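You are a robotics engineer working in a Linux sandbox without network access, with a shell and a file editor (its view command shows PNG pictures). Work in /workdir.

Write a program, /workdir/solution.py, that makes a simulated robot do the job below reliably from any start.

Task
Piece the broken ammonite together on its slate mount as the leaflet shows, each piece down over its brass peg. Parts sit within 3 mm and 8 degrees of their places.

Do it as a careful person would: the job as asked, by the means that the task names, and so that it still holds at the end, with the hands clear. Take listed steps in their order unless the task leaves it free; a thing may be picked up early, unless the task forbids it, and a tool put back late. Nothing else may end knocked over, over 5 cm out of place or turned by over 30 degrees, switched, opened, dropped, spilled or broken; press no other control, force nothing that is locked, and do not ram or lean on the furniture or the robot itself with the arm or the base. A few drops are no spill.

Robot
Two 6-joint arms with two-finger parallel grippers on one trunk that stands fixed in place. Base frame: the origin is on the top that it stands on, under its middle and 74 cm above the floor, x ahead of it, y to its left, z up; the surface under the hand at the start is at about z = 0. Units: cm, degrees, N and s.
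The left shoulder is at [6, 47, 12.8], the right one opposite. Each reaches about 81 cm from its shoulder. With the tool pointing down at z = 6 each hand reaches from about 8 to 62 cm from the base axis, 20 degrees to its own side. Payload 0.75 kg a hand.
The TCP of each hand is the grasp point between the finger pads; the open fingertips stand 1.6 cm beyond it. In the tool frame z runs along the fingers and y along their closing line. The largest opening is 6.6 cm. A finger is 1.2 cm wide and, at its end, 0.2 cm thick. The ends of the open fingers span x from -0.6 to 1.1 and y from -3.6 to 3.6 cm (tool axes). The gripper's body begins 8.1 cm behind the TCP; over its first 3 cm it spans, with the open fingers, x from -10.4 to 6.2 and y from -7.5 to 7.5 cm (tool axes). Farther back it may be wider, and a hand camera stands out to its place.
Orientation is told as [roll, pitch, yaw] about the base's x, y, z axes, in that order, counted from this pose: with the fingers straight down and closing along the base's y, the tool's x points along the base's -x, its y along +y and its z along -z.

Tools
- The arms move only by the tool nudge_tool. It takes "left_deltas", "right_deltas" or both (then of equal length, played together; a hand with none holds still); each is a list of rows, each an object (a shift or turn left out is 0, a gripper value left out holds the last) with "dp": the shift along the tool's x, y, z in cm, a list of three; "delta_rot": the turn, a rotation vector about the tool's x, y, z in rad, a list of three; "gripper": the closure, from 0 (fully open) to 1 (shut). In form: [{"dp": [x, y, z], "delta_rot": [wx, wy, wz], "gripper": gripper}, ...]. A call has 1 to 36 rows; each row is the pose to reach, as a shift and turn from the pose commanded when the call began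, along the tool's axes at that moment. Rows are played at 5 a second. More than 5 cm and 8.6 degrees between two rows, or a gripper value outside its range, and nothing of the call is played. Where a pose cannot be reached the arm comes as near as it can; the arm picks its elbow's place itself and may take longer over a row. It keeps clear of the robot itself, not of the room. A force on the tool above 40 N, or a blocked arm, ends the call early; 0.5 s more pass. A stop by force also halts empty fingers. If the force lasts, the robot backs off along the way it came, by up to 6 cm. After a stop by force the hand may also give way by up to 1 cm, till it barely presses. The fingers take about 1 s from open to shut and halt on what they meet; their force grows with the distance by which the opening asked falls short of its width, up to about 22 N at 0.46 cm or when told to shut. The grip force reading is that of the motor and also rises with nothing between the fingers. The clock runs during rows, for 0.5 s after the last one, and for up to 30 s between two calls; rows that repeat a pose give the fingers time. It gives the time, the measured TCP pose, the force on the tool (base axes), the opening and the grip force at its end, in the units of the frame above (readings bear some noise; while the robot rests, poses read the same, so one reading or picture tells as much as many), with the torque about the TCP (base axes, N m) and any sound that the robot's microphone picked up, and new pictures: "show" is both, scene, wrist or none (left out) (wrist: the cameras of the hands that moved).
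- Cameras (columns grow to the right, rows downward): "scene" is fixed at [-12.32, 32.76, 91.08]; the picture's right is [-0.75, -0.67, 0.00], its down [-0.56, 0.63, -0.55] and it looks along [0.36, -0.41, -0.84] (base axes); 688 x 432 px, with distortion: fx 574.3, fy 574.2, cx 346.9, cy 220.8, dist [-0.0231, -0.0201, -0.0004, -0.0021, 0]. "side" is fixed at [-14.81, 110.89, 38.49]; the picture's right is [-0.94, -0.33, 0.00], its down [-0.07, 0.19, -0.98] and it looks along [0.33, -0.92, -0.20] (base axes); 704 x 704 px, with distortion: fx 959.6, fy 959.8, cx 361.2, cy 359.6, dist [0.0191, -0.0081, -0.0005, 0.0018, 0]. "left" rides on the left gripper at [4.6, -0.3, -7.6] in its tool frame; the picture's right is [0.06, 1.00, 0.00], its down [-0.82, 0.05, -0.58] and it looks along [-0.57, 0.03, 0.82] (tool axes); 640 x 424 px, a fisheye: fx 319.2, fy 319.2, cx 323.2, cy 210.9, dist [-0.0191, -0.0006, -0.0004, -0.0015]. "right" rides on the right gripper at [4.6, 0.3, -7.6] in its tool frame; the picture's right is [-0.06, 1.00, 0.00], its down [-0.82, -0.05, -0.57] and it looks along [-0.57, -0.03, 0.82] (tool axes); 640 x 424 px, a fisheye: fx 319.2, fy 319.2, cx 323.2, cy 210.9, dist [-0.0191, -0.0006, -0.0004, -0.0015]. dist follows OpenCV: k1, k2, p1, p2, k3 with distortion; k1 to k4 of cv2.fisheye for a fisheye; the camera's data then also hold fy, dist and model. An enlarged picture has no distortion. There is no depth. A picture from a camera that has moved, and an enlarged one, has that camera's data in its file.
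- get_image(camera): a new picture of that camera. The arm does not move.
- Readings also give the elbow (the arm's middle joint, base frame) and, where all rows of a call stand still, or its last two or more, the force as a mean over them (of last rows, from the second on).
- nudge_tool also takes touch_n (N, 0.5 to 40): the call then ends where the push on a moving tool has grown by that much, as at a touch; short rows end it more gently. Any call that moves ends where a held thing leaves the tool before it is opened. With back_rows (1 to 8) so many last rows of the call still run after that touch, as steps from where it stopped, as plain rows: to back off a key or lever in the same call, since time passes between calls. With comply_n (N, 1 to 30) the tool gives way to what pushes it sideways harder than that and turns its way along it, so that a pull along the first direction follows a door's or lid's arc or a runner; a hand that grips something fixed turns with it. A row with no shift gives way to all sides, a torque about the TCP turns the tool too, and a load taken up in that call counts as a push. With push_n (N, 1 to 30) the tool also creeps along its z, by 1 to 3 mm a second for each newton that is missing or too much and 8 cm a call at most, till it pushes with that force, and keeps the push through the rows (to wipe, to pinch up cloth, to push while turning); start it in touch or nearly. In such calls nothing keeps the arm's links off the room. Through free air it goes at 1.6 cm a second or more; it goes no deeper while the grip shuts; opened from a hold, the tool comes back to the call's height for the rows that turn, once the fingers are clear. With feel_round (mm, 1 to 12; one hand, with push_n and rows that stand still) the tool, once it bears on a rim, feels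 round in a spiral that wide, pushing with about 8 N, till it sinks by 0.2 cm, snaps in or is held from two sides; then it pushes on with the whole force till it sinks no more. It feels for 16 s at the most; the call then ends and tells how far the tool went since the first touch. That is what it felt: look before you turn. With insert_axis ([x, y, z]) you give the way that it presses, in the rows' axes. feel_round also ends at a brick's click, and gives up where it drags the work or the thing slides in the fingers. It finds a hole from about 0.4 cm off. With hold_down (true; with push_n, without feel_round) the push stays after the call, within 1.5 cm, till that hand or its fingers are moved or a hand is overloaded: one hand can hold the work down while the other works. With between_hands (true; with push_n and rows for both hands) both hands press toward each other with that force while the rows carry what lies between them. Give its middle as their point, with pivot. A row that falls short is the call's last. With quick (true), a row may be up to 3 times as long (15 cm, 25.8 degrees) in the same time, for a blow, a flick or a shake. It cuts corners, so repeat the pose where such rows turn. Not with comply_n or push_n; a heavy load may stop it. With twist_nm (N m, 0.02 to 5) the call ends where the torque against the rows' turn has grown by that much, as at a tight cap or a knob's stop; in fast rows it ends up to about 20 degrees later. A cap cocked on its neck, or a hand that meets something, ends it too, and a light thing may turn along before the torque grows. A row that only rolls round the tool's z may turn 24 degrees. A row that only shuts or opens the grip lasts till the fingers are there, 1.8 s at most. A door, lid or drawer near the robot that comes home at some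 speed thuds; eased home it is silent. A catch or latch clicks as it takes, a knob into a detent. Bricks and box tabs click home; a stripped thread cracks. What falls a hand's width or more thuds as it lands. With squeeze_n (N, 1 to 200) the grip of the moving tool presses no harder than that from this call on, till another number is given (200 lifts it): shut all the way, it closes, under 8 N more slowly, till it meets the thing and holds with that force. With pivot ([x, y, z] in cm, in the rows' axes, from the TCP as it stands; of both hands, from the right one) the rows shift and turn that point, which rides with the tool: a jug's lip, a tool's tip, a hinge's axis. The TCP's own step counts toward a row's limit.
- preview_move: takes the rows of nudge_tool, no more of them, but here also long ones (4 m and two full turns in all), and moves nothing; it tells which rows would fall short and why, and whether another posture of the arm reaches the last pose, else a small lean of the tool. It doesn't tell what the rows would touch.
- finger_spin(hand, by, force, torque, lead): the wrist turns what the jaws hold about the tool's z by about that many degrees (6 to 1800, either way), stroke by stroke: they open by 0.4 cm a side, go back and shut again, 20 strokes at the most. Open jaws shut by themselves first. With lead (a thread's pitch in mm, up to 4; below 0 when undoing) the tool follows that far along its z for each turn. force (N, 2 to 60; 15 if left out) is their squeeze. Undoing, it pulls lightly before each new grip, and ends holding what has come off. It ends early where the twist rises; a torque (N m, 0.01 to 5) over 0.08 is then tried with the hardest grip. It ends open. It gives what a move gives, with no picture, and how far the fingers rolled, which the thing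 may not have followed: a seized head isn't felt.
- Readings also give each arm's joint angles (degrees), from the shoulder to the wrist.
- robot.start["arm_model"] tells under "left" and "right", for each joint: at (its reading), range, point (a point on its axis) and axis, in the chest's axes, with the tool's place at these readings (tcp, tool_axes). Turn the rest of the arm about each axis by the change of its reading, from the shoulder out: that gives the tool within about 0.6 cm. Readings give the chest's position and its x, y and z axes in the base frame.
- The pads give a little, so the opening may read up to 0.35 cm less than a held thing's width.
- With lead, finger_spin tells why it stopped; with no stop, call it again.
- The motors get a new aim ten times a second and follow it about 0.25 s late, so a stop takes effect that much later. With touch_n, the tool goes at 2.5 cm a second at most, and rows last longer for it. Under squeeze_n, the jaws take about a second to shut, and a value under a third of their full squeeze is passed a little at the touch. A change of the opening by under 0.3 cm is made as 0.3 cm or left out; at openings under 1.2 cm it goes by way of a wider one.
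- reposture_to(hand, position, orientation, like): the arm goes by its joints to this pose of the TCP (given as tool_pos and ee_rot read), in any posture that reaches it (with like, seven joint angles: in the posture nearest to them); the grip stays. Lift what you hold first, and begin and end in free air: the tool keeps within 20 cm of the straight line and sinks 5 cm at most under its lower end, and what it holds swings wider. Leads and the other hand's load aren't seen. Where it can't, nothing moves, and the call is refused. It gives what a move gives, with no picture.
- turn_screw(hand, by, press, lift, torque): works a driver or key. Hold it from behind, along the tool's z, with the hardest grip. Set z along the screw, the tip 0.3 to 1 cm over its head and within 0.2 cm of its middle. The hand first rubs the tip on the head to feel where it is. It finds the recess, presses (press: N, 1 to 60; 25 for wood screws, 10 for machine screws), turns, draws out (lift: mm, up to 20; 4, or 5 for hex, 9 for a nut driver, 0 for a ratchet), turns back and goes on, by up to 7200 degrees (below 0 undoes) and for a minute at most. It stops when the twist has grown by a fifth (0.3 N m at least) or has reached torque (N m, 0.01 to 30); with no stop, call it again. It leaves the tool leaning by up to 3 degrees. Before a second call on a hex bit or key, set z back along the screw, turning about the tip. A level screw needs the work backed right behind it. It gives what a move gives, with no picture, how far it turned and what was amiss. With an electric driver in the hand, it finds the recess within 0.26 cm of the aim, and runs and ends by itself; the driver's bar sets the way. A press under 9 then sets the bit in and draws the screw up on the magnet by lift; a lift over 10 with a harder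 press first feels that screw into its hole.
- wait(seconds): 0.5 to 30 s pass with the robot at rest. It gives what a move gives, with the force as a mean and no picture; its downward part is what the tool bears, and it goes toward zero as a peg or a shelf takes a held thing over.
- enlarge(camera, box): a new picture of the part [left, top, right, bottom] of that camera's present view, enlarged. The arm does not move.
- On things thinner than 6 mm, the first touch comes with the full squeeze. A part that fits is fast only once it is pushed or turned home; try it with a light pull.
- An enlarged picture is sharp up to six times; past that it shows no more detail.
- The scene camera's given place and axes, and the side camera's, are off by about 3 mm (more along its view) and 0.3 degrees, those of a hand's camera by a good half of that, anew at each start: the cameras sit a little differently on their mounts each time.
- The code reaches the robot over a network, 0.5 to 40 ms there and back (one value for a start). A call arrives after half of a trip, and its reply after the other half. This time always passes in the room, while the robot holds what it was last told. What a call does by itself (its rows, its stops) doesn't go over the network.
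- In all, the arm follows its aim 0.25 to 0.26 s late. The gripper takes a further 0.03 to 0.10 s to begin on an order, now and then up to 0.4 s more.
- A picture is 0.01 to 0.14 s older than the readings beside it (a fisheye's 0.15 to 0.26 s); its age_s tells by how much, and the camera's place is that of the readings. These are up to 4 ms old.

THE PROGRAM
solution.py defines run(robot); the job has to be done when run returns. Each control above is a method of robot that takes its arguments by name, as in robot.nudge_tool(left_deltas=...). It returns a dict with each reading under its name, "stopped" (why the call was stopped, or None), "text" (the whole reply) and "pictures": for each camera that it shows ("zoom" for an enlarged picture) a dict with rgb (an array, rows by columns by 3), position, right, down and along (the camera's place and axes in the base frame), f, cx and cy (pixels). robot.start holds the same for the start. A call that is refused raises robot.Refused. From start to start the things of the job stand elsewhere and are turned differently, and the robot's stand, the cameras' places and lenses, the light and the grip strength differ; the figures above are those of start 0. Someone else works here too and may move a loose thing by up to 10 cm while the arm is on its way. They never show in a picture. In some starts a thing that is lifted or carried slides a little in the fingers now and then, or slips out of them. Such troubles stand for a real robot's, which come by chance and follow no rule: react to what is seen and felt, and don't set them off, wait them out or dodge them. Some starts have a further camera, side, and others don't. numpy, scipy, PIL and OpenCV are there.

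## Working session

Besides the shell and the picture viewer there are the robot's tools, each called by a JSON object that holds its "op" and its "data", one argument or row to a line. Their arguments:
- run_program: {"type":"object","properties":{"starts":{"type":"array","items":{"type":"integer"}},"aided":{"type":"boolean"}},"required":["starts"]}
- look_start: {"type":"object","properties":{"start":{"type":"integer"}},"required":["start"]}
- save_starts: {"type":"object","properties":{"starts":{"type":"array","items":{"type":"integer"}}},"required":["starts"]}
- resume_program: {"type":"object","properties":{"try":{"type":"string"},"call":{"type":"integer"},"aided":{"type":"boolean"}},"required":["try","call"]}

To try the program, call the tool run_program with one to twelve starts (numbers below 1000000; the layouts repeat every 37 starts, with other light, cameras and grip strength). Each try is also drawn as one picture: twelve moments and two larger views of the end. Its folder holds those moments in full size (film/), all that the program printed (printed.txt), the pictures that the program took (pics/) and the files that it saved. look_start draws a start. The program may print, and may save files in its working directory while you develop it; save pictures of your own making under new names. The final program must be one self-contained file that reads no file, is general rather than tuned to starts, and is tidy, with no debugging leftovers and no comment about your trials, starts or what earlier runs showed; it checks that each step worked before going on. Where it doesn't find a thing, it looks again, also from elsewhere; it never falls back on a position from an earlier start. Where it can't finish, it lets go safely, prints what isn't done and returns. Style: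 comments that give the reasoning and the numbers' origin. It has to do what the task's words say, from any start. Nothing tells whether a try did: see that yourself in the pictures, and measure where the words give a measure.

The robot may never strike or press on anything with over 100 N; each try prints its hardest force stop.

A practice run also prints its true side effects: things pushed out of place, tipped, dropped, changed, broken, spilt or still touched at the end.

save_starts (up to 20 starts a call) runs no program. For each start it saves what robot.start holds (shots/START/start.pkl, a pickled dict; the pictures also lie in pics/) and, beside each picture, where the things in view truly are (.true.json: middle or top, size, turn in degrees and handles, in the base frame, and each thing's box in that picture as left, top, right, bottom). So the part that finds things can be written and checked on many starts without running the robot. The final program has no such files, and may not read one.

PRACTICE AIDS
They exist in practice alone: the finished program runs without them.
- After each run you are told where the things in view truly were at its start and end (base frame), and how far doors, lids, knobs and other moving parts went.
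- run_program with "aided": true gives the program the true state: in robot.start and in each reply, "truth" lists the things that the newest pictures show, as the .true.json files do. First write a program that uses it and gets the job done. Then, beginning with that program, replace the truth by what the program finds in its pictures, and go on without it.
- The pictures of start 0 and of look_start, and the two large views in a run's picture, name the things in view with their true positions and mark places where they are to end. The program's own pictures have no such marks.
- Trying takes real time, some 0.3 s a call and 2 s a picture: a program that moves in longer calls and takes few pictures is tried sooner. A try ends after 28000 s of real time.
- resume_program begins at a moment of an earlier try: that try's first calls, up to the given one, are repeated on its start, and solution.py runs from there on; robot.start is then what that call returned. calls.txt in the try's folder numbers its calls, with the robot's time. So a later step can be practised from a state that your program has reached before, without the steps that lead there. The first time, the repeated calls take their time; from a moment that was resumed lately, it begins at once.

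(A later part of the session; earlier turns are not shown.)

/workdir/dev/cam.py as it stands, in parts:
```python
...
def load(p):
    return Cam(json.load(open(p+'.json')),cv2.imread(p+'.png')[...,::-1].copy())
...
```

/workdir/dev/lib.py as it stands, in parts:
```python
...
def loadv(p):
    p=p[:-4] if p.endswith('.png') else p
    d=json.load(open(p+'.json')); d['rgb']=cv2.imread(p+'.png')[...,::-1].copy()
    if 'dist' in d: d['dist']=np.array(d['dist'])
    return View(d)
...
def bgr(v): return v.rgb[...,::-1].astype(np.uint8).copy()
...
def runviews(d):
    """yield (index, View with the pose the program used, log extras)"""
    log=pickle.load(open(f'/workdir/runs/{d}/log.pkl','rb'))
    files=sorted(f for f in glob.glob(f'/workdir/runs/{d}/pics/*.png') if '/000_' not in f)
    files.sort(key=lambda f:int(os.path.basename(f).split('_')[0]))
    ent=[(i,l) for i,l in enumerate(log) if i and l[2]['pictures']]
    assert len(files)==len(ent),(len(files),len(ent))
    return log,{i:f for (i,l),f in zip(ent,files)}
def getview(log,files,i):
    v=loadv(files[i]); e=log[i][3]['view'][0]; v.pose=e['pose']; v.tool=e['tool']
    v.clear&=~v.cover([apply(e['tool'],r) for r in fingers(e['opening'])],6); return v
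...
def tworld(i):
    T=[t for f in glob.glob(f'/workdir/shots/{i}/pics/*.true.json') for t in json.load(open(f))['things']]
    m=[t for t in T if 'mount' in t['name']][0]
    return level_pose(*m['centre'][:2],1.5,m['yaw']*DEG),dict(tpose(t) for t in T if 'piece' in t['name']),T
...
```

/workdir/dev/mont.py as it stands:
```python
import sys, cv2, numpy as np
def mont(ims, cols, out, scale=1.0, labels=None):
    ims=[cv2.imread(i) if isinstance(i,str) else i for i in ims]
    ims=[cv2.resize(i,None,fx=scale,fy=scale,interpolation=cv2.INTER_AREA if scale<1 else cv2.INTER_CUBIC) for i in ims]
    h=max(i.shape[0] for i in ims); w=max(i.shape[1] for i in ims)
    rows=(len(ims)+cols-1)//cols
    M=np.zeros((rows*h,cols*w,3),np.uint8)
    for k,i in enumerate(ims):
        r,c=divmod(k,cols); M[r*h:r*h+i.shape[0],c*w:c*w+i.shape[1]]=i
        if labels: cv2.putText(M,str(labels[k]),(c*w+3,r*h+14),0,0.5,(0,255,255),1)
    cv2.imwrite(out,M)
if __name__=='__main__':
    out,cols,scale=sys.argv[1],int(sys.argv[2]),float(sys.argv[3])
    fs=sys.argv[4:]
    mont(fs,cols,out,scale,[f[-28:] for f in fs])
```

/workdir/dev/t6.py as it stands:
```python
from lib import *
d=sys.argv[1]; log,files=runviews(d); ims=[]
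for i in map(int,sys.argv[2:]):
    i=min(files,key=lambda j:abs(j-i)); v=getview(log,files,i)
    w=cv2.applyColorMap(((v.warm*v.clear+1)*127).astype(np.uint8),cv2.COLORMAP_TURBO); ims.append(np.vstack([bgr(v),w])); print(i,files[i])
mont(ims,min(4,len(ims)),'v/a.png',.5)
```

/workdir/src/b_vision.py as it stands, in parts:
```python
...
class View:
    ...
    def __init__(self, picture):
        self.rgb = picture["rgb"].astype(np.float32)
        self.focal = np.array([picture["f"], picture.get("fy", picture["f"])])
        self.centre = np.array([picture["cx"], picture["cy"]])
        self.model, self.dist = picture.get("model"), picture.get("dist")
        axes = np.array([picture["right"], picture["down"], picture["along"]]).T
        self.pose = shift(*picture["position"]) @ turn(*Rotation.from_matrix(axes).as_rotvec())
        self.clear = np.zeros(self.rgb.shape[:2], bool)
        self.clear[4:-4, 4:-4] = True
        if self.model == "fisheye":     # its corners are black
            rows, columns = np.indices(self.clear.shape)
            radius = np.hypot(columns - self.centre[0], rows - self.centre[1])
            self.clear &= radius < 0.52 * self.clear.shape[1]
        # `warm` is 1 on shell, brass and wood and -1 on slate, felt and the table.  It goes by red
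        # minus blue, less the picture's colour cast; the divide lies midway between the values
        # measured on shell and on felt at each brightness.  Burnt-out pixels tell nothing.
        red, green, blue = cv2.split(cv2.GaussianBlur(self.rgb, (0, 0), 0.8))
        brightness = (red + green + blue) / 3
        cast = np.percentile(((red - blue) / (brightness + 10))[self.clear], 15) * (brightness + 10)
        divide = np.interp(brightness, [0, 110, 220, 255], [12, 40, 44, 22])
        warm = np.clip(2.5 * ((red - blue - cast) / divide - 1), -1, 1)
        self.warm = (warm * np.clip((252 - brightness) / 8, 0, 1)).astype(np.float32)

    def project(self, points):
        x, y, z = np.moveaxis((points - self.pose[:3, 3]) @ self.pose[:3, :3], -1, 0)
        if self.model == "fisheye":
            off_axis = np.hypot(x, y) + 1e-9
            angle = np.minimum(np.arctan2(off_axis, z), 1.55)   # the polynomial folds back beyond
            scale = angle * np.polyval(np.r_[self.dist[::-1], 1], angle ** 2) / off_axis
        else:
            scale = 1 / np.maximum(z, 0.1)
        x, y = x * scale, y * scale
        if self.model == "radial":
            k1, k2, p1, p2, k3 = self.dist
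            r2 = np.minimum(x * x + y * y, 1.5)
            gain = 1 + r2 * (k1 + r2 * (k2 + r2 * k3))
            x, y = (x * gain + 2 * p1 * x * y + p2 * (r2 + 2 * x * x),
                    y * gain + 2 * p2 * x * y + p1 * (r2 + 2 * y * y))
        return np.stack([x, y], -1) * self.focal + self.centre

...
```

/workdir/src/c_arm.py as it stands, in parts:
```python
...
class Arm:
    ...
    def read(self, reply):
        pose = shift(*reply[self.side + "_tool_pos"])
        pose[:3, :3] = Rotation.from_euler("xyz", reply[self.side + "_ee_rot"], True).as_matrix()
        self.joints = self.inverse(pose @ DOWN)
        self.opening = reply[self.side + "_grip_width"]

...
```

View /workdir/dev/v/a.png

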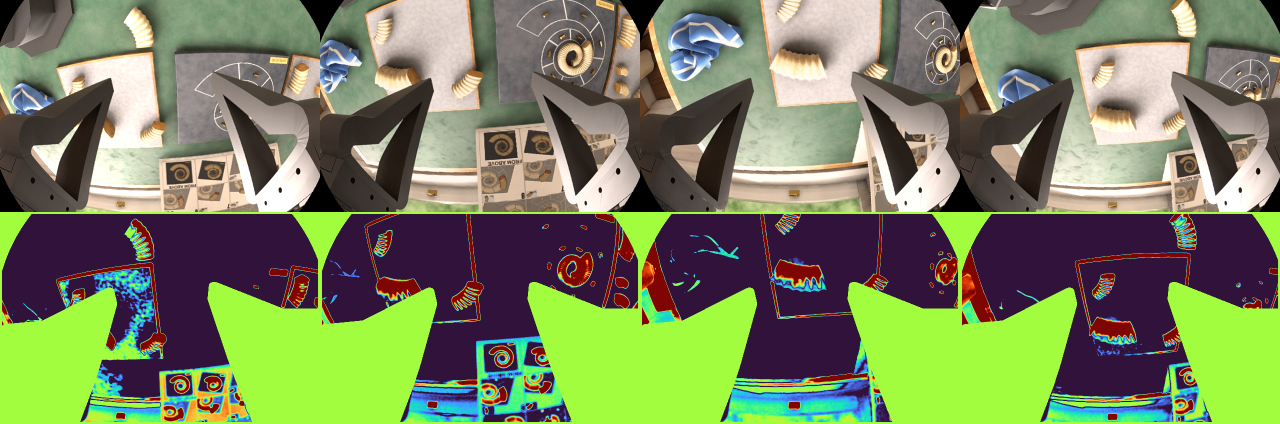

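```bash
cd /workdir/dev && cat > t13.py <<'E'
from lib import *
log,files=runviews('008_start2')
ims=[]
for i,box_ in ((36,(90,20,340,210)),(40,(220,0,480,280))):
    v=getview(log,files,i); l,t,r,b=box_
    im=bgr(v)[t:b,l:r]; f=3
    R,G,B=cv2.split(cv2.GaussianBlur(v.rgb,(0,0),.8)); d=(R-B)[t:b,l:r]; e=(G-B)[t:b,l:r]
    row=[im,cv2.applyColorMap(np.clip(d*3,0,255).astype(np.uint8),cv2.COLORMAP_TURBO),cv2.applyColorMap(np.clip(e*5,0,255).astype(np.uint8),cv2.COLORMAP_TURBO)]
    ims+= [cv2.resize(x,None,fx=2.3,fy=2.3,interpolation=cv2.INTER_CUBIC) for x in row]
    if i==36:
        for y in range(120,200,3): print(y,v.rgb[y,150],v.rgb[y,285])
mont(ims,3,'v/a.png',1)
E
python t13.py
```

```text
120 [88. 76. 66.] [219. 204. 196.]
123 [78. 67. 57.] [219. 203. 194.]
126 [67. 56. 48.] [212. 198. 189.]
129 [57. 48. 41.] [210. 196. 187.]
132 [50. 41. 33.] [205. 190. 182.]
135 [47. 33. 21.] [200. 186. 178.]
138 [105.  79.  51.] [180. 167. 160.]
141 [125.  95.  62.] [168. 155. 149.]
144 [137. 102.  65.] [154. 142. 135.]
147 [139. 102.  64.] [144. 133. 126.]
150 [148. 110.  69.] [124. 113. 107.]
153 [164. 125.  80.] [121. 108.  99.]
156 [196. 152. 101.] [144. 116.  88.]
159 [226. 182. 127.] [150. 118.  75.]
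162 [252. 216. 158.] [155. 119.  73.]
165 [255. 231. 177.] [174. 136.  87.]
168 [254. 236. 187.] [255. 230. 183.]
171 [255. 242. 198.] [248. 218. 174.]
174 [255. 244. 204.] [203. 163. 112.]
177 [255. 245. 219.] [255. 237. 203.]
180 [255. 244. 234.] [255. 242. 213.]
183 [223. 207. 198.] [240. 209. 154.]
186 [81. 66. 51.] [255. 231. 189.]
189 [82. 69. 54.] [255. 245. 228.]
192 [80. 66. 53.] [255. 240. 205.]
195 [78. 65. 53.] [227. 209. 187.]
198 [75. 63. 52.] [220. 205. 196.]
```

View /workdir/dev/v/a.png

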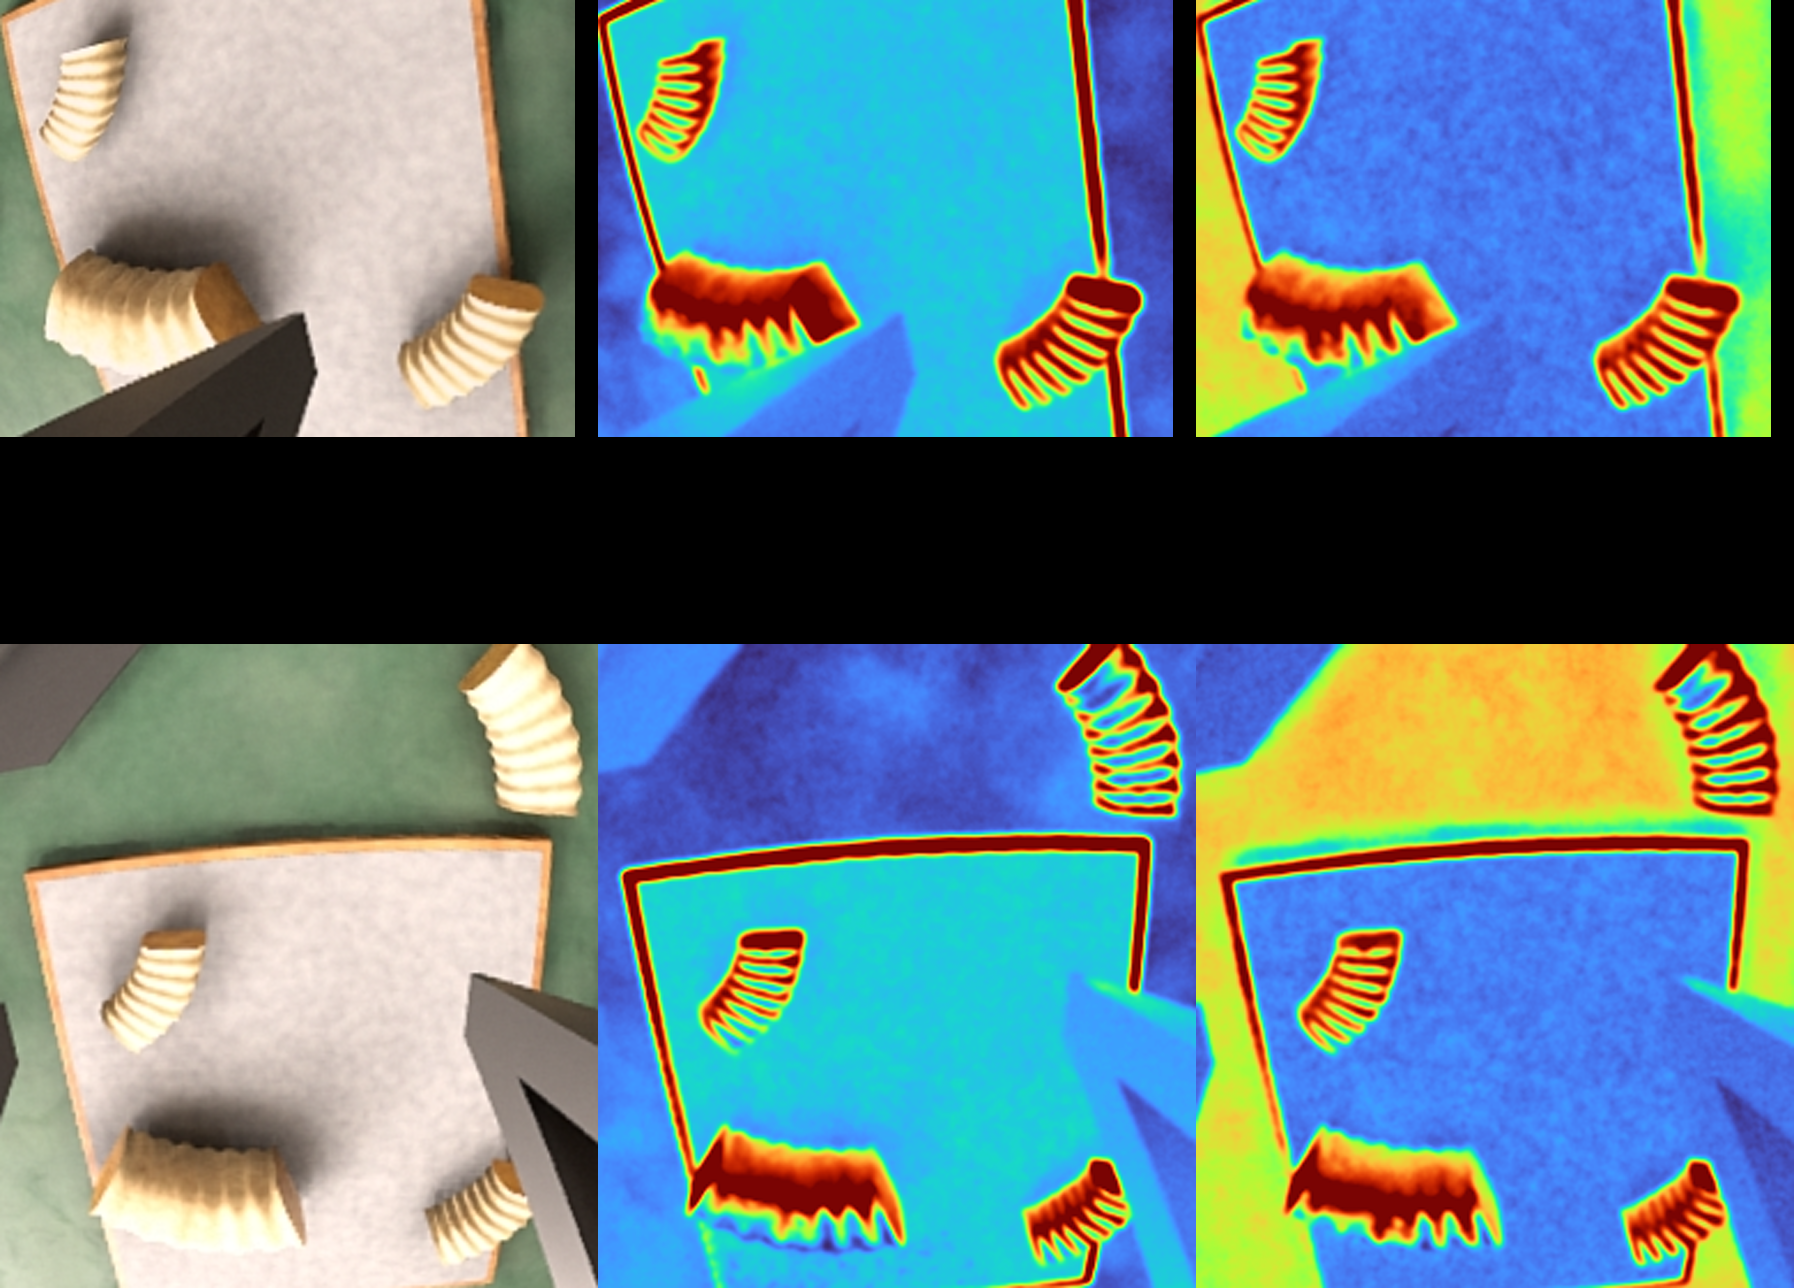

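```bash
cd /workdir/dev && cat > t14.py <<'E'
from lib import *
for d in ['006_start3','008_start0','008_start2','008_start6','008_start10']:
    log,files=runviews(d)
    for side in ('left','right'):
        W=[];C=[]
        for i,f in files.items():
            if side not in f: continue
            v=loadv(f); g=cv2.GaussianBlur(v.rgb,(0,0),1.0)[v.clear]
            W.append(np.percentile(g,99.95,axis=0))
            C.append(np.percentile((g[:,0]-g[:,2])/(g.mean(1)+10),15))
        W=np.array(W); print(d,side,len(W),'max',W.max(0),'p75',np.percentile(W,75,axis=0),'med',np.median(W,0),'min',W.min(0),'first',W[:7].max(0),'cast',np.percentile(C,[0,50,100]))
for s in range(0,40,2):
    o=[]
    for c in ('left','right'):
        v=loadv(f'/workdir/shots/{s}/pics/000_{c}.png'); g=cv2.GaussianBlur(v.rgb,(0,0),1.0)[v.clear]; o.append(np.percentile(g,99.95,axis=0))
    print(s,*o)
E
python t14.py
```

```text
006_start3 left 21 max [254.89 254.42 254.22] p75 [245.98 243.92 243.62] med [238.75 237.6  233.48] min [215.14 207.04 171.22] first [253.59 247.3  248.65] cast [-0.07 -0.05 -0.01]
006_start3 right 19 max [255.   254.98 255.  ] p75 [254.3  254.42 254.9 ] med [249.58 250.75 253.99] min [227.36 228.78 233.83] first [254.99 254.98 254.98] cast [-0.08 -0.07 -0.05]
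008_start0 left 44 max [255.   254.97 254.9 ] p75 [254.98 254.89 253.66] med [254.93 254.8  247.37] min [227.68 216.64 201.54] first [254.96 254.88 254.78] cast [-0.14 -0.12 -0.08]
008_start0 right 51 max [255.   255.   254.98] p75 [254.99 254.95 254.57] med [254.99 254.86 249.28] min [251.08 237.65 204.03] first [254.96 254.9  254.76] cast [-0.07 -0.05 -0.02]
008_start2 left 71 max [254.99 254.98 254.97] p75 [254.86 254.49 252.49] med [252.8  250.11 245.53] min [219.08 215.68 213.46] first [254.99 254.97 254.94] cast [-0.03  0.    0.04]
008_start2 right 55 max [255.   254.99 255.  ] p75 [254.99 254.98 254.96] med [254.99 254.96 254.87] min [254.86 245.69 239.26] first [254.99 254.97 254.94] cast [0.02 0.05 0.08]
008_start6 left 71 max [249.57 242.12 237.22] p75 [227.05 220.92 212.28] med [214.62 203.36 191.01] min [151.6  139.76 124.13] first [246.36 242.12 237.22] cast [0.02 0.04 0.08]
008_start6 right 119 max [254.93 254.94 254.95] p75 [244.83 254.65 254.83] med [238.52 252.08 254.18] min [204.2  196.62 167.76] first [251.29 254.82 254.87] cast [-0.1  -0.08 -0.03]
008_start10 left 52 max [254.98 254.97 254.96] p75 [254.92 254.92 254.87] med [254.81 254.83 254.74] min [197.54 197.95 197.59] first [254.95 254.96 254.96] cast [-0.15 -0.12 -0.09]
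008_start10 right 89 max [254.89 254.83 254.93] p75 [241.56 240.78 236.45] med [233.71 232.83 227.17] min [213.01 204.68 191.85] first [254.89 254.83 254.85] cast [-0.12 -0.09 -0.05]
0 [254.83 254.35 253.96] [254.95 254.87 254.78]
2 [247.84 240.57 228.89] [254.98 254.92 254.58]
4 [212.15 209.26 191.44] [254.96 254.94 254.94]
6 [209.11 200.9  194.65] [234.95 247.17 252.02]
8 [222.88 223.97 220.68] [254.69 254.97 254.96]
10 [250.84 254.79 253.56] [222.79 221.68 223.34]
12 [249.72 246.54 241.92] [254.98 253.45 246.71]
14 [248.55 242.06 203.4 ] [254.84 254.77 254.06]
16 [245.06 233.39 222.77] [224.38 214.63 206.52]
18 [252.25 249.31 221.63] [254.78 254.81 254.35]
20 [216.55 199.14 182.26] [254.96 254.94 254.93]
22 [245.92 238.54 234.78] [254.92 254.77 252.58]
24 [253.99 234.1  206.87] [254.69 254.31 253.31]
26 [254.78 252.64 236.27] [254.93 254.93 254.91]
28 [246.06 252.77 254.9 ] [254.13 254.87 254.82]
30 [178.21 169.94 151.27] [252.57 251.78 241.62]
32 [246.91 254.03 254.14] [254.74 254.18 254.04]
34 [224.23 231.27 238.1 ] [254.9  254.94 254.94]
36 [244.03 230.09 229.91] [248.44 248.07 236.93]
38 [231.15 224.12 193.56] [251.7  254.54 253.27]
```

```bash
cd /workdir && awk -F'[][]' '$2>=283 && $2<=345' runs/008_start10/notes.txt | cut -c1-200 | head -40; cd dev; python t6.py 008_start10 292 294 296 298; cp v/a.png v/b.png;  awk -F'[][]' '$2>=176 && $2<=320' ../runs/008_start6/notes.txt | cut -c1-200 | grep -v "in hand\|over\|down" | head -70; python t6.py 008_start6 300 305 310 302
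```

```text
[283] survey right (33, 4) 6:0.99[27.01 18.84  1.09] 7:0.97[39.68 26.32  1.  ] 8:0.92[ 39.32 -40.57   0.89]
[285] survey right (44, 38) 6:0.99[27.01 18.84  1.09] 7:0.97[39.68 26.32  1.  ] 8:0.92[ 39.32 -40.57   0.89]
[287] survey right (33, 56) 6:0.99[27.01 18.84  1.09] 7:0.97[39.68 26.32  1.  ] 8:0.92[ 39.32 -40.57   0.89]
[287] SETBACK 5 it is nowhere to be seen
[292] survey right (19, 20)
[294] survey right (32, 20)
[296] survey right (33, 37) 8:0.73[ 39.55 -40.43   0.74]
[298] survey right (21, 35) 5:0.97[ 21.96 -28.16   1.26] 8:0.89[ 39.39 -40.66   0.8 ]
[300] sight 5
[303] sight 5 5:0.95[ 22.01 -28.03   1.16] 6:0.49[ 21.76 -27.45  -1.6 ] 6:0.27[ 21.99 -28.11   0.42]
[305] sight 5 5:0.99[ 21.96 -28.02   0.99] 6:0.36[ 22.28 -27.61  -0.01]
[307] examine 5 (0, 0, 0.0, 5.1962578381576705) False [ 21.95 -27.94   0.89] 0.76 0.88 0.88
[310] at grasp [-0.03 -0.04  0.  ] 5.19
[312] in hand 3.15 [-0.03 -0.08 -0.    0.27 -0.09 -0.79] 0.93 0.93
[314] in hand 3.15 [-0.   -0.    0.    0.01 -0.08 -0.13] 0.92 0.92
[316] in hand 3.15 [ 0.    0.    0.    0.01  0.12 -0.07] 0.94 0.94
[316] mount 100 100 [-0.03 -0.05  0.06 -0.    0.    0.02]
[318] in hand 3.15 [-0.   -0.    0.01  0.03  0.16 -0.05] 0.97 0.97
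[319] over [-0.03  0.04  0.97 -0.03  0.15 -0.28]
[320] down [-0.07  0.1   0.03 -0.02  0.15 -0.19]
[321] in hand 3.15 [-0.    0.01  0.01  0.09  0.25 -0.11] 0.98 0.98
[327] sits 5 [-0.09  0.1   0.13  0.15  0.18 -0.29] 0.99
[331] sight 6 6:0.96[27.24 18.98  0.92]
[333] examine 6 (0, 0, -0.13962634015954636, 5.489951854971164) False [27.12 18.96  0.81] 1.29 0.77 0.79
[336] at grasp [-0.05  0.09  0.14] 5.49
[338] in hand 3.48 [ 0.   -0.07  0.02  0.28  0.05 -0.06] 0.95 0.95
[340] in hand 3.45 [-0.    0.    0.    0.03 -0.01  0.01] 0.94 0.94
[342] in hand 3.45 [-0.01 -0.   -0.    0.06  0.07  0.  ] 0.88 0.88
[342] mount 32 42 [ 0.03  0.01  0.03 -0.14 -0.01 -0.11]
[344] in hand 3.45 [-0.   -0.    0.01 -0.09  0.06 -0.08] 0.92 0.92
[345] over [-0.12  0.01  1.03 -0.36  0.   -0.11]
292 /workdir/runs/008_start10/pics/331_right.png
294 /workdir/runs/008_start10/pics/333_right.png
296 /workdir/runs/008_start10/pics/335_right.png
298 /workdir/runs/008_start10/pics/337_right.png
[176] at grasp [-0.17 -0.04  0.01] 4.90
[181] STOPPED stopped in row 15 (right hand): the held thing left the tool; the commanded pose is now the measured one
[181] SETBACK 4 the right arm was stopped: stopped in row 15 (right hand): the held thing left the tool; the commanded pose is now the measured one
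[186] sight 4
[189] sight 4
[191] sight 4
[194] sight 4 5:1.00[ 18.89 -21.68   0.82] 4:0.46[ 19.74 -22.65   3.13] 5:0.44[ 19.06 -21.42   1.04]
[196] survey right (19, 20)
[198] survey right (32, 20)
[200] survey right (33, 37)
[202] survey right (21, 35) 5:0.89[ 18.66 -21.82   0.77] 8:0.93[ 41.85 -35.61   1.09]
[205] survey left (19, 20) 5:0.89[ 18.66 -21.82   0.77] 6:0.99[26.04 19.97  1.06] 7:0.99[40.02 32.24  0.99] 8:0.93[ 41.85 -35.61   1.09]
[207] survey left (32, 20) 5:0.89[ 18.66 -21.82   0.77] 6:0.99[26.04 19.97  1.06] 7:0.99[40.02 32.24  0.99] 8:0.93[ 41.85 -35.61   1.09]
[209] survey left (33, 37) 5:0.89[ 18.66 -21.82   0.77] 6:0.99[26.04 19.97  1.06] 7:0.99[40.02 32.24  0.99] 8:0.93[ 41.85 -35.61   1.09]
[211] survey left (21, 35) 5:0.89[ 18.66 -21.82   0.77] 6:0.99[26.04 19.97  1.06] 7:0.99[40.02 32.24  0.99] 8:0.93[ 41.85 -35.61   1.09]
[213] survey left (18, 3) 5:0.89[ 18.66 -21.82   0.77] 6:0.99[26.04 19.97  1.06] 7:0.99[40.02 32.24  0.99] 8:0.93[ 41.85 -35.61   1.09]
[215] survey left (33, 4) 5:0.89[ 18.66 -21.82   0.77] 6:1.00[26.17 19.9   0.99] 7:0.99[40.02 32.24  0.99] 8:0.93[ 41.85 -35.61   1.09]
[217] survey left (44, 38) 5:0.89[ 18.66 -21.82   0.77] 6:1.00[26.17 19.9   0.99] 7:0.99[40.02 32.24  0.99] 8:0.93[ 41.85 -35.61   1.09]
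[219] survey left (33, 56) 5:0.89[ 18.66 -21.82   0.77] 6:1.00[26.17 19.9   0.99] 7:0.99[40.02 32.24  0.99] 8:0.93[ 41.85 -35.61   1.09]
[222] survey right (18, 3) 5:0.96[ 18.38 -21.47   0.58] 6:1.00[26.17 19.9   0.99] 7:0.99[40.02 32.24  0.99] 8:0.93[ 41.85 -35.61   1.09]
[224] survey right (33, 4) 5:0.96[ 18.38 -21.47   0.58] 6:1.00[26.17 19.9   0.99] 7:0.99[40.02 32.24  0.99] 8:0.93[ 41.85 -35.61   1.09]
[226] survey right (44, 38) 5:0.96[ 18.38 -21.47   0.58] 6:1.00[26.17 19.9   0.99] 7:0.99[40.02 32.24  0.99] 8:0.93[ 41.85 -35.61   1.09]
[228] survey right (33, 56) 5:0.96[ 18.38 -21.47   0.58] 6:1.00[26.17 19.9   0.99] 7:0.99[40.02 32.24  0.99] 8:0.93[ 41.85 -35.61   1.09]
[228] SETBACK 4 it is nowhere to be seen
[233] survey right (19, 20)
[235] survey right (32, 20)
[237] survey right (33, 37)
[239] survey right (21, 35) 5:0.85[ 18.69 -21.7    0.67] 8:0.94[ 41.87 -35.51   1.08]
[242] survey left (19, 20) 5:0.85[ 18.69 -21.7    0.67] 6:0.98[26.06 19.97  1.09] 7:0.98[40.04 32.29  1.01] 8:0.94[ 41.87 -35.51   1.08]
[244] survey left (32, 20) 5:0.85[ 18.69 -21.7    0.67] 6:0.98[26.06 19.97  1.09] 7:0.98[40.04 32.29  1.01] 8:0.94[ 41.87 -35.51   1.08]
[246] survey left (33, 37) 5:0.85[ 18.69 -21.7    0.67] 6:0.98[26.06 19.97  1.09] 7:0.98[40.04 32.29  1.01] 8:0.94[ 41.87 -35.51   1.08]
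[248] survey left (21, 35) 5:0.85[ 18.69 -21.7    0.67] 6:0.98[26.06 19.97  1.09] 7:0.98[40.04 32.29  1.01] 8:0.94[ 41.87 -35.51   1.08]
[250] survey left (18, 3) 5:0.85[ 18.69 -21.7    0.67] 6:0.98[26.06 19.97  1.09] 7:0.98[40.04 32.29  1.01] 8:0.94[ 41.87 -35.51   1.08]
[252] survey left (33, 4) 5:0.85[ 18.69 -21.7    0.67] 6:1.00[26.16 19.88  0.96] 7:0.98[40.04 32.29  1.01] 8:0.94[ 41.87 -35.51   1.08]
[254] survey left (44, 38) 5:0.85[ 18.69 -21.7    0.67] 6:1.00[26.16 19.88  0.96] 7:0.98[40.04 32.29  1.01] 8:0.94[ 41.87 -35.51   1.08]
[256] survey left (33, 56) 5:0.85[ 18.69 -21.7    0.67] 6:1.00[26.16 19.88  0.96] 7:0.98[40.04 32.29  1.01] 8:0.94[ 41.87 -35.51   1.08]
[259] survey right (18, 3) 5:0.96[ 18.44 -21.47   0.63] 6:1.00[26.16 19.88  0.96] 7:0.98[40.04 32.29  1.01] 8:0.94[ 41.87 -35.51   1.08]
[261] survey right (33, 4) 5:0.96[ 18.44 -21.47   0.63] 6:1.00[26.16 19.88  0.96] 7:0.98[40.04 32.29  1.01] 8:0.94[ 41.87 -35.51   1.08]
[263] survey right (44, 38) 5:0.96[ 18.44 -21.47   0.63] 6:1.00[26.16 19.88  0.96] 7:0.98[40.04 32.29  1.01] 8:0.94[ 41.87 -35.51   1.08]
[265] survey right (33, 56) 5:0.96[ 18.44 -21.47   0.63] 6:1.00[26.16 19.88  0.96] 7:0.98[40.04 32.29  1.01] 8:0.94[ 41.87 -35.51   1.08]
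[265] SETBACK 4 it is nowhere to be seen
[270] survey right (19, 20)
[272] survey right (32, 20) 4:0.95[ 31.96 -12.65   1.37]
[274] sight 4 4:0.99[ 32.03 -12.85   1.85] 5:0.97[ 31.57 -12.11   0.1 ] 5:0.32[ 31.55 -12.38   0.42]
[276] examine 4 (0, 0, -0.13962634015954636, 4.932410746082274) False [ 32.01 -12.81   1.75] 1.18 0.97 0.96
[279] at grasp [ 0.04  0.07 -0.01] 4.94
[285] mount 118 121 [-0.01  0.06  0.01  0.02  0.07  0.02]
[298] sits 4 [ 0.02 -0.02  0.18  0.13  0.27  0.41] 0.97
[300] sight 5 5:0.49[ 18.65 -21.8   -0.01] 5:0.42[ 18.47 -21.     0.15] 6:0.39[ 19.37 -21.57  -1.05] 6:0.23[ 18.25 -21.29  -0.3 ]
[303] sight 5 5:0.79[ 18.51 -21.77   0.64] 6:0.40[ 18.46 -21.23  -0.87] 5:0.26[ 18.16 -20.81   0.49]
[305] sight 5 5:0.42[ 18.76 -21.8   -0.63] 5:0.37[ 18.37 -21.34   0.24]
[308] sight 5 6:0.39[ 18.72 -20.45   0.33] 5:0.34[ 18.06 -20.68  -0.01] 6:0.31[ 17.79 -20.67  -0.07] 5:0.30[ 18.47 -21.46  -0.17]
[310] sight 5 6:0.43[ 19.04 -21.2    0.89] 5:0.42[ 18.4  -21.69  -0.29] 5:0.34[ 18.05 -21.27   0.63]
[313] sight 5 5:0.99[ 18.73 -21.71   0.61] 6:0.27[ 18.08 -20.63   0.45] 5:0.24[ 17.85 -21.     0.61] 6:0.24[ 17.92 -20.85   0.27]
[315] sight 5 5:0.49[ 18.79 -21.84  -0.25] 6:0.33[ 17.95 -21.56   0.18] 5:0.28[ 18.36 -21.12   0.34]
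[318] sight 5
[320] sight 5 5:0.51[ 18.45 -21.76  -0.22] 5:0.33[ 18.35 -21.38   0.02]
300 /workdir/runs/008_start6/pics/340_right.png
305 /workdir/runs/008_start6/pics/345_right.png
310 /workdir/runs/008_start6/pics/350_right.png
303 /workdir/runs/008_start6/pics/343_right.png
```

View /workdir/dev/v/b.png

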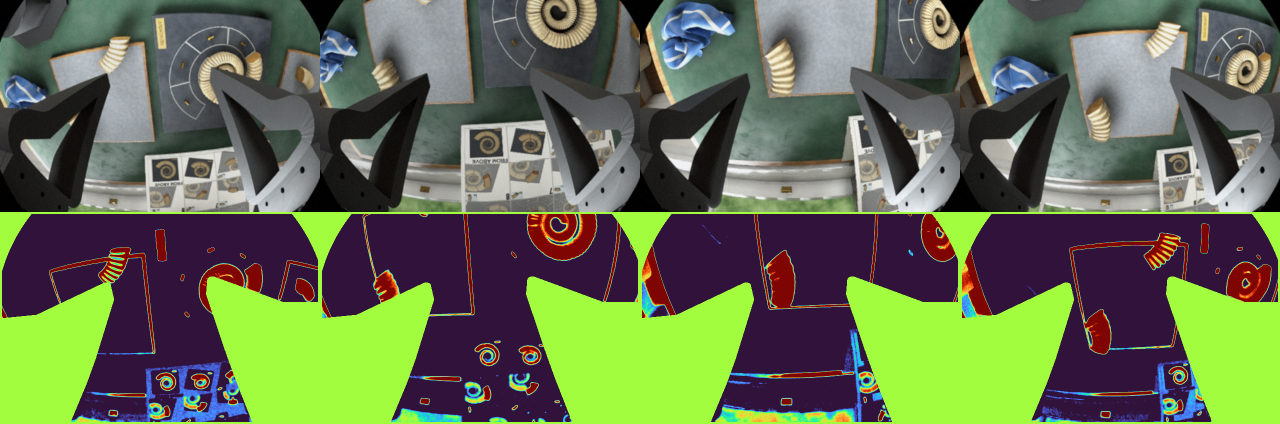

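View /workdir/dev/v/a.png

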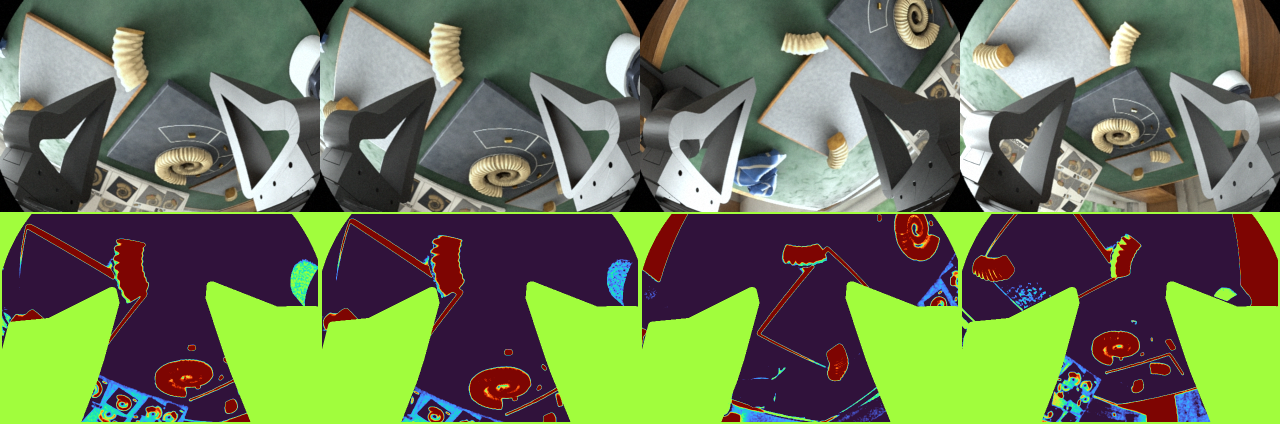

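```bash
cd /workdir
python - <<'E'
import re
p='src/b_vision.py'; s=open(p).read()
a=s.index("        # `warm` is 1"); b=s.index("    def project")
s=s[:a]+'''        # `warm` is 1 on shell, brass and wood and -1 on slate, felt and the table.  It goes by the
        # red that a pixel has beyond a grey one; the divide lies midway between the values measured
        # on shell and on felt.  Toward the picture's white level both look alike, and it fades to 0.
        red, green, blue = cv2.split(cv2.GaussianBlur(self.rgb, (0, 0), 0.8))
        brightness = (red + green + blue) / 3 + 10
        grey = blue + brightness * np.percentile(((red - blue) / brightness)[self.clear], 15)
        white = np.percentile(red[self.clear], 99.9)
        grey, divide = np.minimum(grey, white), np.interp(brightness, [10, 120, 230], [12, 40, 44])
        excess = red - grey - np.minimum(divide, (white - grey) / 2)
        self.warm = np.clip(2.5 * excess / divide, -1, 1).astype(np.float32)

'''+s[b:]
open(p,'w').write(s)
E
cd dev; cat > t6.py <<'E'
from lib import *
ims=[];lab=[]
for a in sys.argv[1:]:
    if '_' in a: log,files=runviews(a); continue
    i=min(files,key=lambda j:abs(j-int(a))); v=getview(log,files,i)
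    w=cv2.applyColorMap(((v.warm*v.clear+1)*127).astype(np.uint8),cv2.COLORMAP_TURBO); ims.append(np.vstack([bgr(v)[:330],w[:330]])); lab.append(i)
mont(ims,min(4,len(ims)),'v/a.png',.65,lab)
E
python t6.py 008_start2 34 36 40 008_start10 292 298 008_start6 300 310 235
```

```text
(no output)
```

View /workdir/dev/v/a.png

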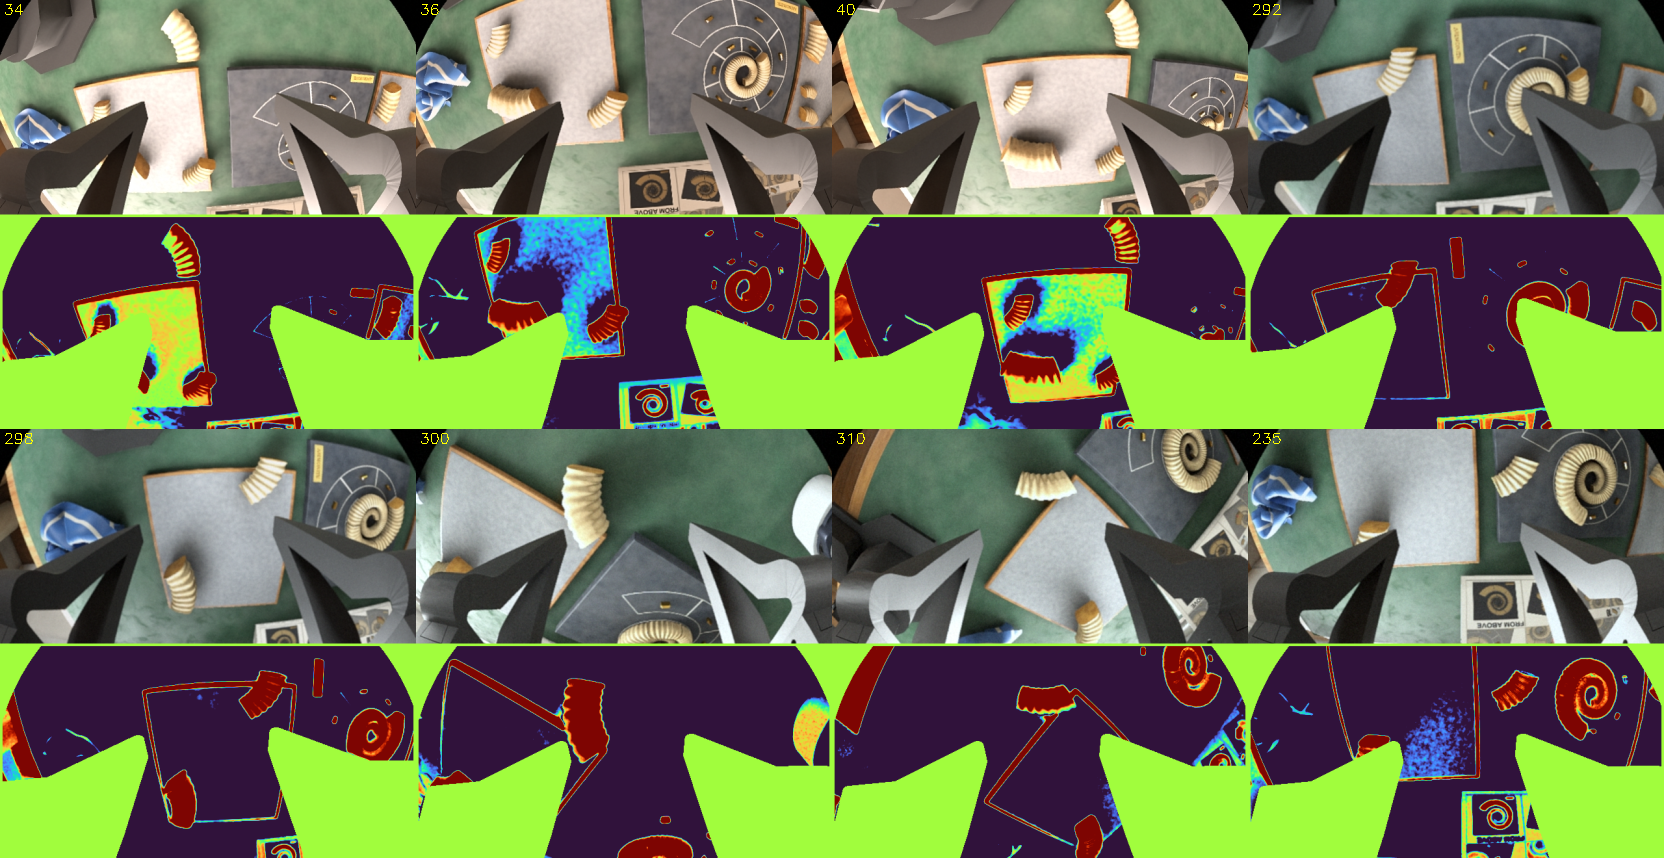

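```bash
cd /workdir/dev && python - <<'E'
from lib import *
log=pickle.load(open('/workdir/runs/008_start6/log.pkl','rb'))
for t in log[303][2]['truth']: print(t)
print(log[303][2].keys()); print(log[181][2]['text']); print(log[182][2]['text'][:600])
names=collections.Counter()
for i in range(37):
    for n in set((t['name'],tuple(np.round(t['size']))) for t in tworld(i)[2] if 'piece' not in t['name']): names[n]+=1
print(names)
E
grep -B8 -A12 BLOCKED ../runs/008_start10/notes.txt | cut -c1-160
```

```text
{'name': 'slate mount', 'centre': [29.8, -1.5, 1.8], 'size': [27.0, 24.0, 3.5], 'yaw': -88.0, 'tilt': 0, 'foot_top_z': [0.0, 3.5]}
{'name': 'ammonite piece', 'centre': [40.8, -35.9, 2.8], 'size': [10.4, 5.3, 4.1], 'yaw': -38.0, 'tilt': 0, 'foot_top_z': [0.8, 4.9]}
{'name': 'ammonite piece', 'centre': [40.4, 31.8, 2.7], 'size': [9.4, 4.8, 3.7], 'yaw': 61.0, 'tilt': 0, 'foot_top_z': [0.8, 4.5]}
{'name': 'ammonite piece', 'centre': [26.5, 20.1, 2.5], 'size': [8.5, 4.4, 3.4], 'yaw': 132.0, 'tilt': 0, 'foot_top_z': [0.8, 4.2]}
{'name': 'ammonite piece', 'centre': [17.8, -21.2, 2.0], 'size': [7.6, 4.0, 3.1], 'yaw': -133.0, 'tilt': 8, 'foot_top_z': [-0.2, 4.1]}
{'name': 'ammonite piece', 'centre': [37.1, 1.7, 3.0], 'size': [6.8, 3.7, 2.8], 'yaw': -77.0, 'tilt': 0, 'foot_top_z': [1.6, 4.4]}
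{'name': 'ammonite piece', 'centre': [35.5, -3.3, 2.9], 'size': [6.2, 3.4, 2.6], 'yaw': -130.0, 'tilt': 0, 'foot_top_z': [1.6, 4.2]}
{'name': 'ammonite piece', 'centre': [31.2, -4.8, 2.8], 'size': [5.6, 3.1, 2.4], 'yaw': 179.0, 'tilt': 0, 'foot_top_z': [1.6, 4.0]}
{'name': 'ammonite piece', 'centre': [27.6, -2.6, 2.7], 'size': [5.0, 2.8, 2.2], 'yaw': 127.0, 'tilt': 0, 'foot_top_z': [1.6, 3.8]}
{'name': 'ammonite piece', 'centre': [27.2, 1.2, 2.6], 'size': [4.5, 2.6, 2.0], 'yaw': 75.0, 'tilt': 0, 'foot_top_z': [1.6, 3.7]}
{'name': 'fossil board', 'centre': [33.5, -28.5, 0.4], 'size': [22.0, 26.0, 0.8], 'yaw': -90.0, 'tilt': 0, 'foot_top_z': [0.0, 0.8]}
{'name': 'fossil board', 'centre': [33.3, 26.2, 0.4], 'size': [22.0, 26.0, 0.8], 'yaw': -88.0, 'tilt': 0, 'foot_top_z': [0.0, 0.8]}
{'name': 'duster', 'centre': [29.7, -54.6, 2.3], 'corners': [[25.6, -63.2, 0.1], [34.2, -62.5, 2.2], [31.3, -43.8, 0.9], [27.9, -44.3, 0.1]], 'top_z': 6.3, 'own_corners': [[35.3, -53.7, 0.1], [30.0, -63.4, 0.8], [25.6, -63.2, 0.1], [31.3, -43.8, 0.9]], 'lies_open': 0.19}
dict_keys(['stopped', 'text', 'taken', 'truth', 'pictures'])
time_s: 327.1
left_tool_pos: [32.84, 46.86, 24.6]
left_ee_rot: [-0.1, -0.4, 1.6]
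left_wrist_force: [-0.1, 0.8, -0.5]
left_wrist_torque: [0.0, -0.08, -0.01]
left_grip_width: 6.57
left_finger_force: 0.0
left_joint angles: [0.2, -17.4, 0.0, 104.8, 0.1, 92.2, 1.8]
left_elbow: [2.68, 47.0, 43.21]
right_tool_pos: [35.86, -10.63, 8.4]
right_ee_rot: [-0.6, 6.8, -35.0]
right_wrist_force: [4.0, 4.2, 1.7]
right_wrist_torque: [-0.04, 0.12, -0.01]
right_grip_width: 0.0
right_finger_force: 16.6
right_joint angles: [47.8, 26.7, 0.0, 80.1, 7.0, 74.8, 80.7]
right_elbow: [18.6, -33.11, 36.9]
right joints allow a turn about the tool's z of: [90.0, -250.0]
chest position: [0.01, -0.01, 12.81]
chest axes: [[1.0, 0.0, 0.0], [0.0, 1.0, 0.0], [0.0, 0.0, 1.0]]
stopped in row 15 (right hand): the held thing left the tool; the commanded pose is now the measured one
time_s: 329.1
left_tool_pos: [32.84, 46.86, 24.61]
left_ee_rot: [-0.1, -0.4, 1.6]
left_wrist_force: [-0.9, 0.0, -0.6]
left_mean force: [-0.15, -0.15, -0.48]
left_wrist_torque: [-0.04, -0.06, 0.0]
left_grip_width: 6.57
left_finger_force: 0.1
left_joint angles: [0.2, -17.4, 0.0, 104.8, 0.1, 92.2, 1.8]
left_elbow: [2.68, 47.0, 43.21]
right_tool_pos: [35.85, -10.52, 14.81]
right_ee_rot: [1.3, 6.6, -34.5]
right_wrist_force: [-0.3, 0.2, -4.2]
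right_mean force: [0.05, 0.22, -3.63]
right_wrist_torque: [0.13, -0.07, -0.01]
right_grip_width: 0.0
right_finger_force: 16.3
right_joint angles: [47.9, 22.9, 
[147] in hand 2.22 [-0.    0.   -0.    0.04  0.07 -0.06] 1.00 1.00
[147] mount 129 129 [-0.04  0.03 -0.03  0.08  0.03  0.06]
[149] in hand 2.22 [ 0.    0.   -0.    0.03  0.08 -0.08] 0.86 0.86
[150] over [-0.16 -0.03  0.87  0.02  0.27 -0.62]
[151] over [-0.09  0.07  0.8  -0.19  0.2  -0.31]
[152] over [ 0.1   0.06  0.78 -0.56 -0.34 -0.3 ]
[154] down [ 0.05  0.05  0.75 -0.35 -0.89 -0.01]
[155] in hand 2.22 [-0.   -0.   -0.    0.03  0.07  0.04] 0.92 0.92
[155] BLOCKED
[158] in hand 2.22 [-0.    0.    0.   -0.    0.03  0.  ] 0.92 0.92
[159] over [-0.08  0.11  0.93 -0.2   0.01 -0.27]
[160] over [-0.02 -0.04  0.94 -0.63 -0.13  0.04]
[161] down [ 0.05  0.02  0.06 -0.7   0.09  0.05]
[162] in hand 2.22 [-0.01  0.    0.01  0.   -0.   -0.03] 0.96 0.96
[168] sits 1 [ 0.    0.04  0.13 -0.03  0.04 -0.01] 0.92
[170] sight 2 2:0.97[ 25.88 -39.58   0.9 ] 3:0.67[ 25.75 -39.02  -0.87] 3:0.25[ 26.05 -39.85   1.04] 2:0.23[ 26.19 -39.94   0.94]
[172] examine 2 (0, 0, 0.0, 4.48243270526538) False [ 25.88 -39.58   0.85] 0.89 0.97 0.95
[175] at grasp [-0.03 -0.11 -0.  ] 4.50
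[177] in hand 2.43 [-0.03 -0.07 -0.03  0.04  0.24 -2.15] 0.72 0.95
[179] in hand 2.43 [-0.    0.    0.    0.05  0.08 -0.02] 0.98 0.98
[181] in hand 2.43 [-0.01 -0.    0.01 -0.04 -0.11 -0.25] 1.00 1.00
--
[389] in hand 3.75 [ 0.01 -0.01 -0.02 -0.49 -0.39 -0.06] 0.85 0.85
[389] mount 69 73 [ 0.01  0.   -0.01  0.01  0.04  0.02]
[391] in hand 3.72 [-0.   -0.02  0.01 -0.32 -0.2  -0.05] 0.83 0.83
[392] over [ 0.09  0.08  1.15  0.09 -0.23  0.21]
[393] over [-0.12  0.02  1.16 -0.24  0.14  0.32]
[394] over [ 0.05  0.21  1.12  0.2  -0.17  0.61]
[396] down [ 0.06  0.18  0.12  0.35 -0.4   0.61]
[397] in hand 3.75 [-0.07 -0.1   0.15 -3.82  1.22 -1.46] 0.66 0.93
[397] BLOCKED
[400] in hand 3.72 [-0.01 -0.01  0.01 -0.36 -0.45 -0.18] 0.88 0.88
[401] over [ 0.08  0.04  0.99 -0.21 -0.27  0.3 ]
[402] over [-0.14 -0.06  0.95 -0.69  0.42  0.21]
[403] over [-0.03  0.09  0.98 -0.35  0.04  0.5 ]
[405] down [-0.01  0.03  0.17 -0.11 -0.31  0.7 ]
[406] in hand 3.72 [-0.03 -0.06  0.02 -1.83  1.01  0.1 ] 0.85 0.92
[412] sits 7 [ 0.01  0.    0.13 -0.17  0.43  0.69] 0.96
[415] sight 8 8:0.97[ 39.4  -40.49   1.  ]
[417] examine 8 (0, 0, 0.0, 6.180767983546525) False [ 39.39 -40.46   0.92] 2.51 0.87 0.96
[420] at grasp [ 0.   -0.01 -0.03] 6.21
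[422] in hand 4.08 [ 0.05 -0.07 -0.07  0.18  0.08 -0.83] 0.93 0.93
[424] in hand 4.08 [ 0.    0.   -0.01  0.05 -0.02 -0.02] 0.92 0.92Traceback (most recent call last):
  File "<stdin>", line 7, in <module>
  File "<stdin>", line 7, in <genexpr>
KeyError: 'size'
```

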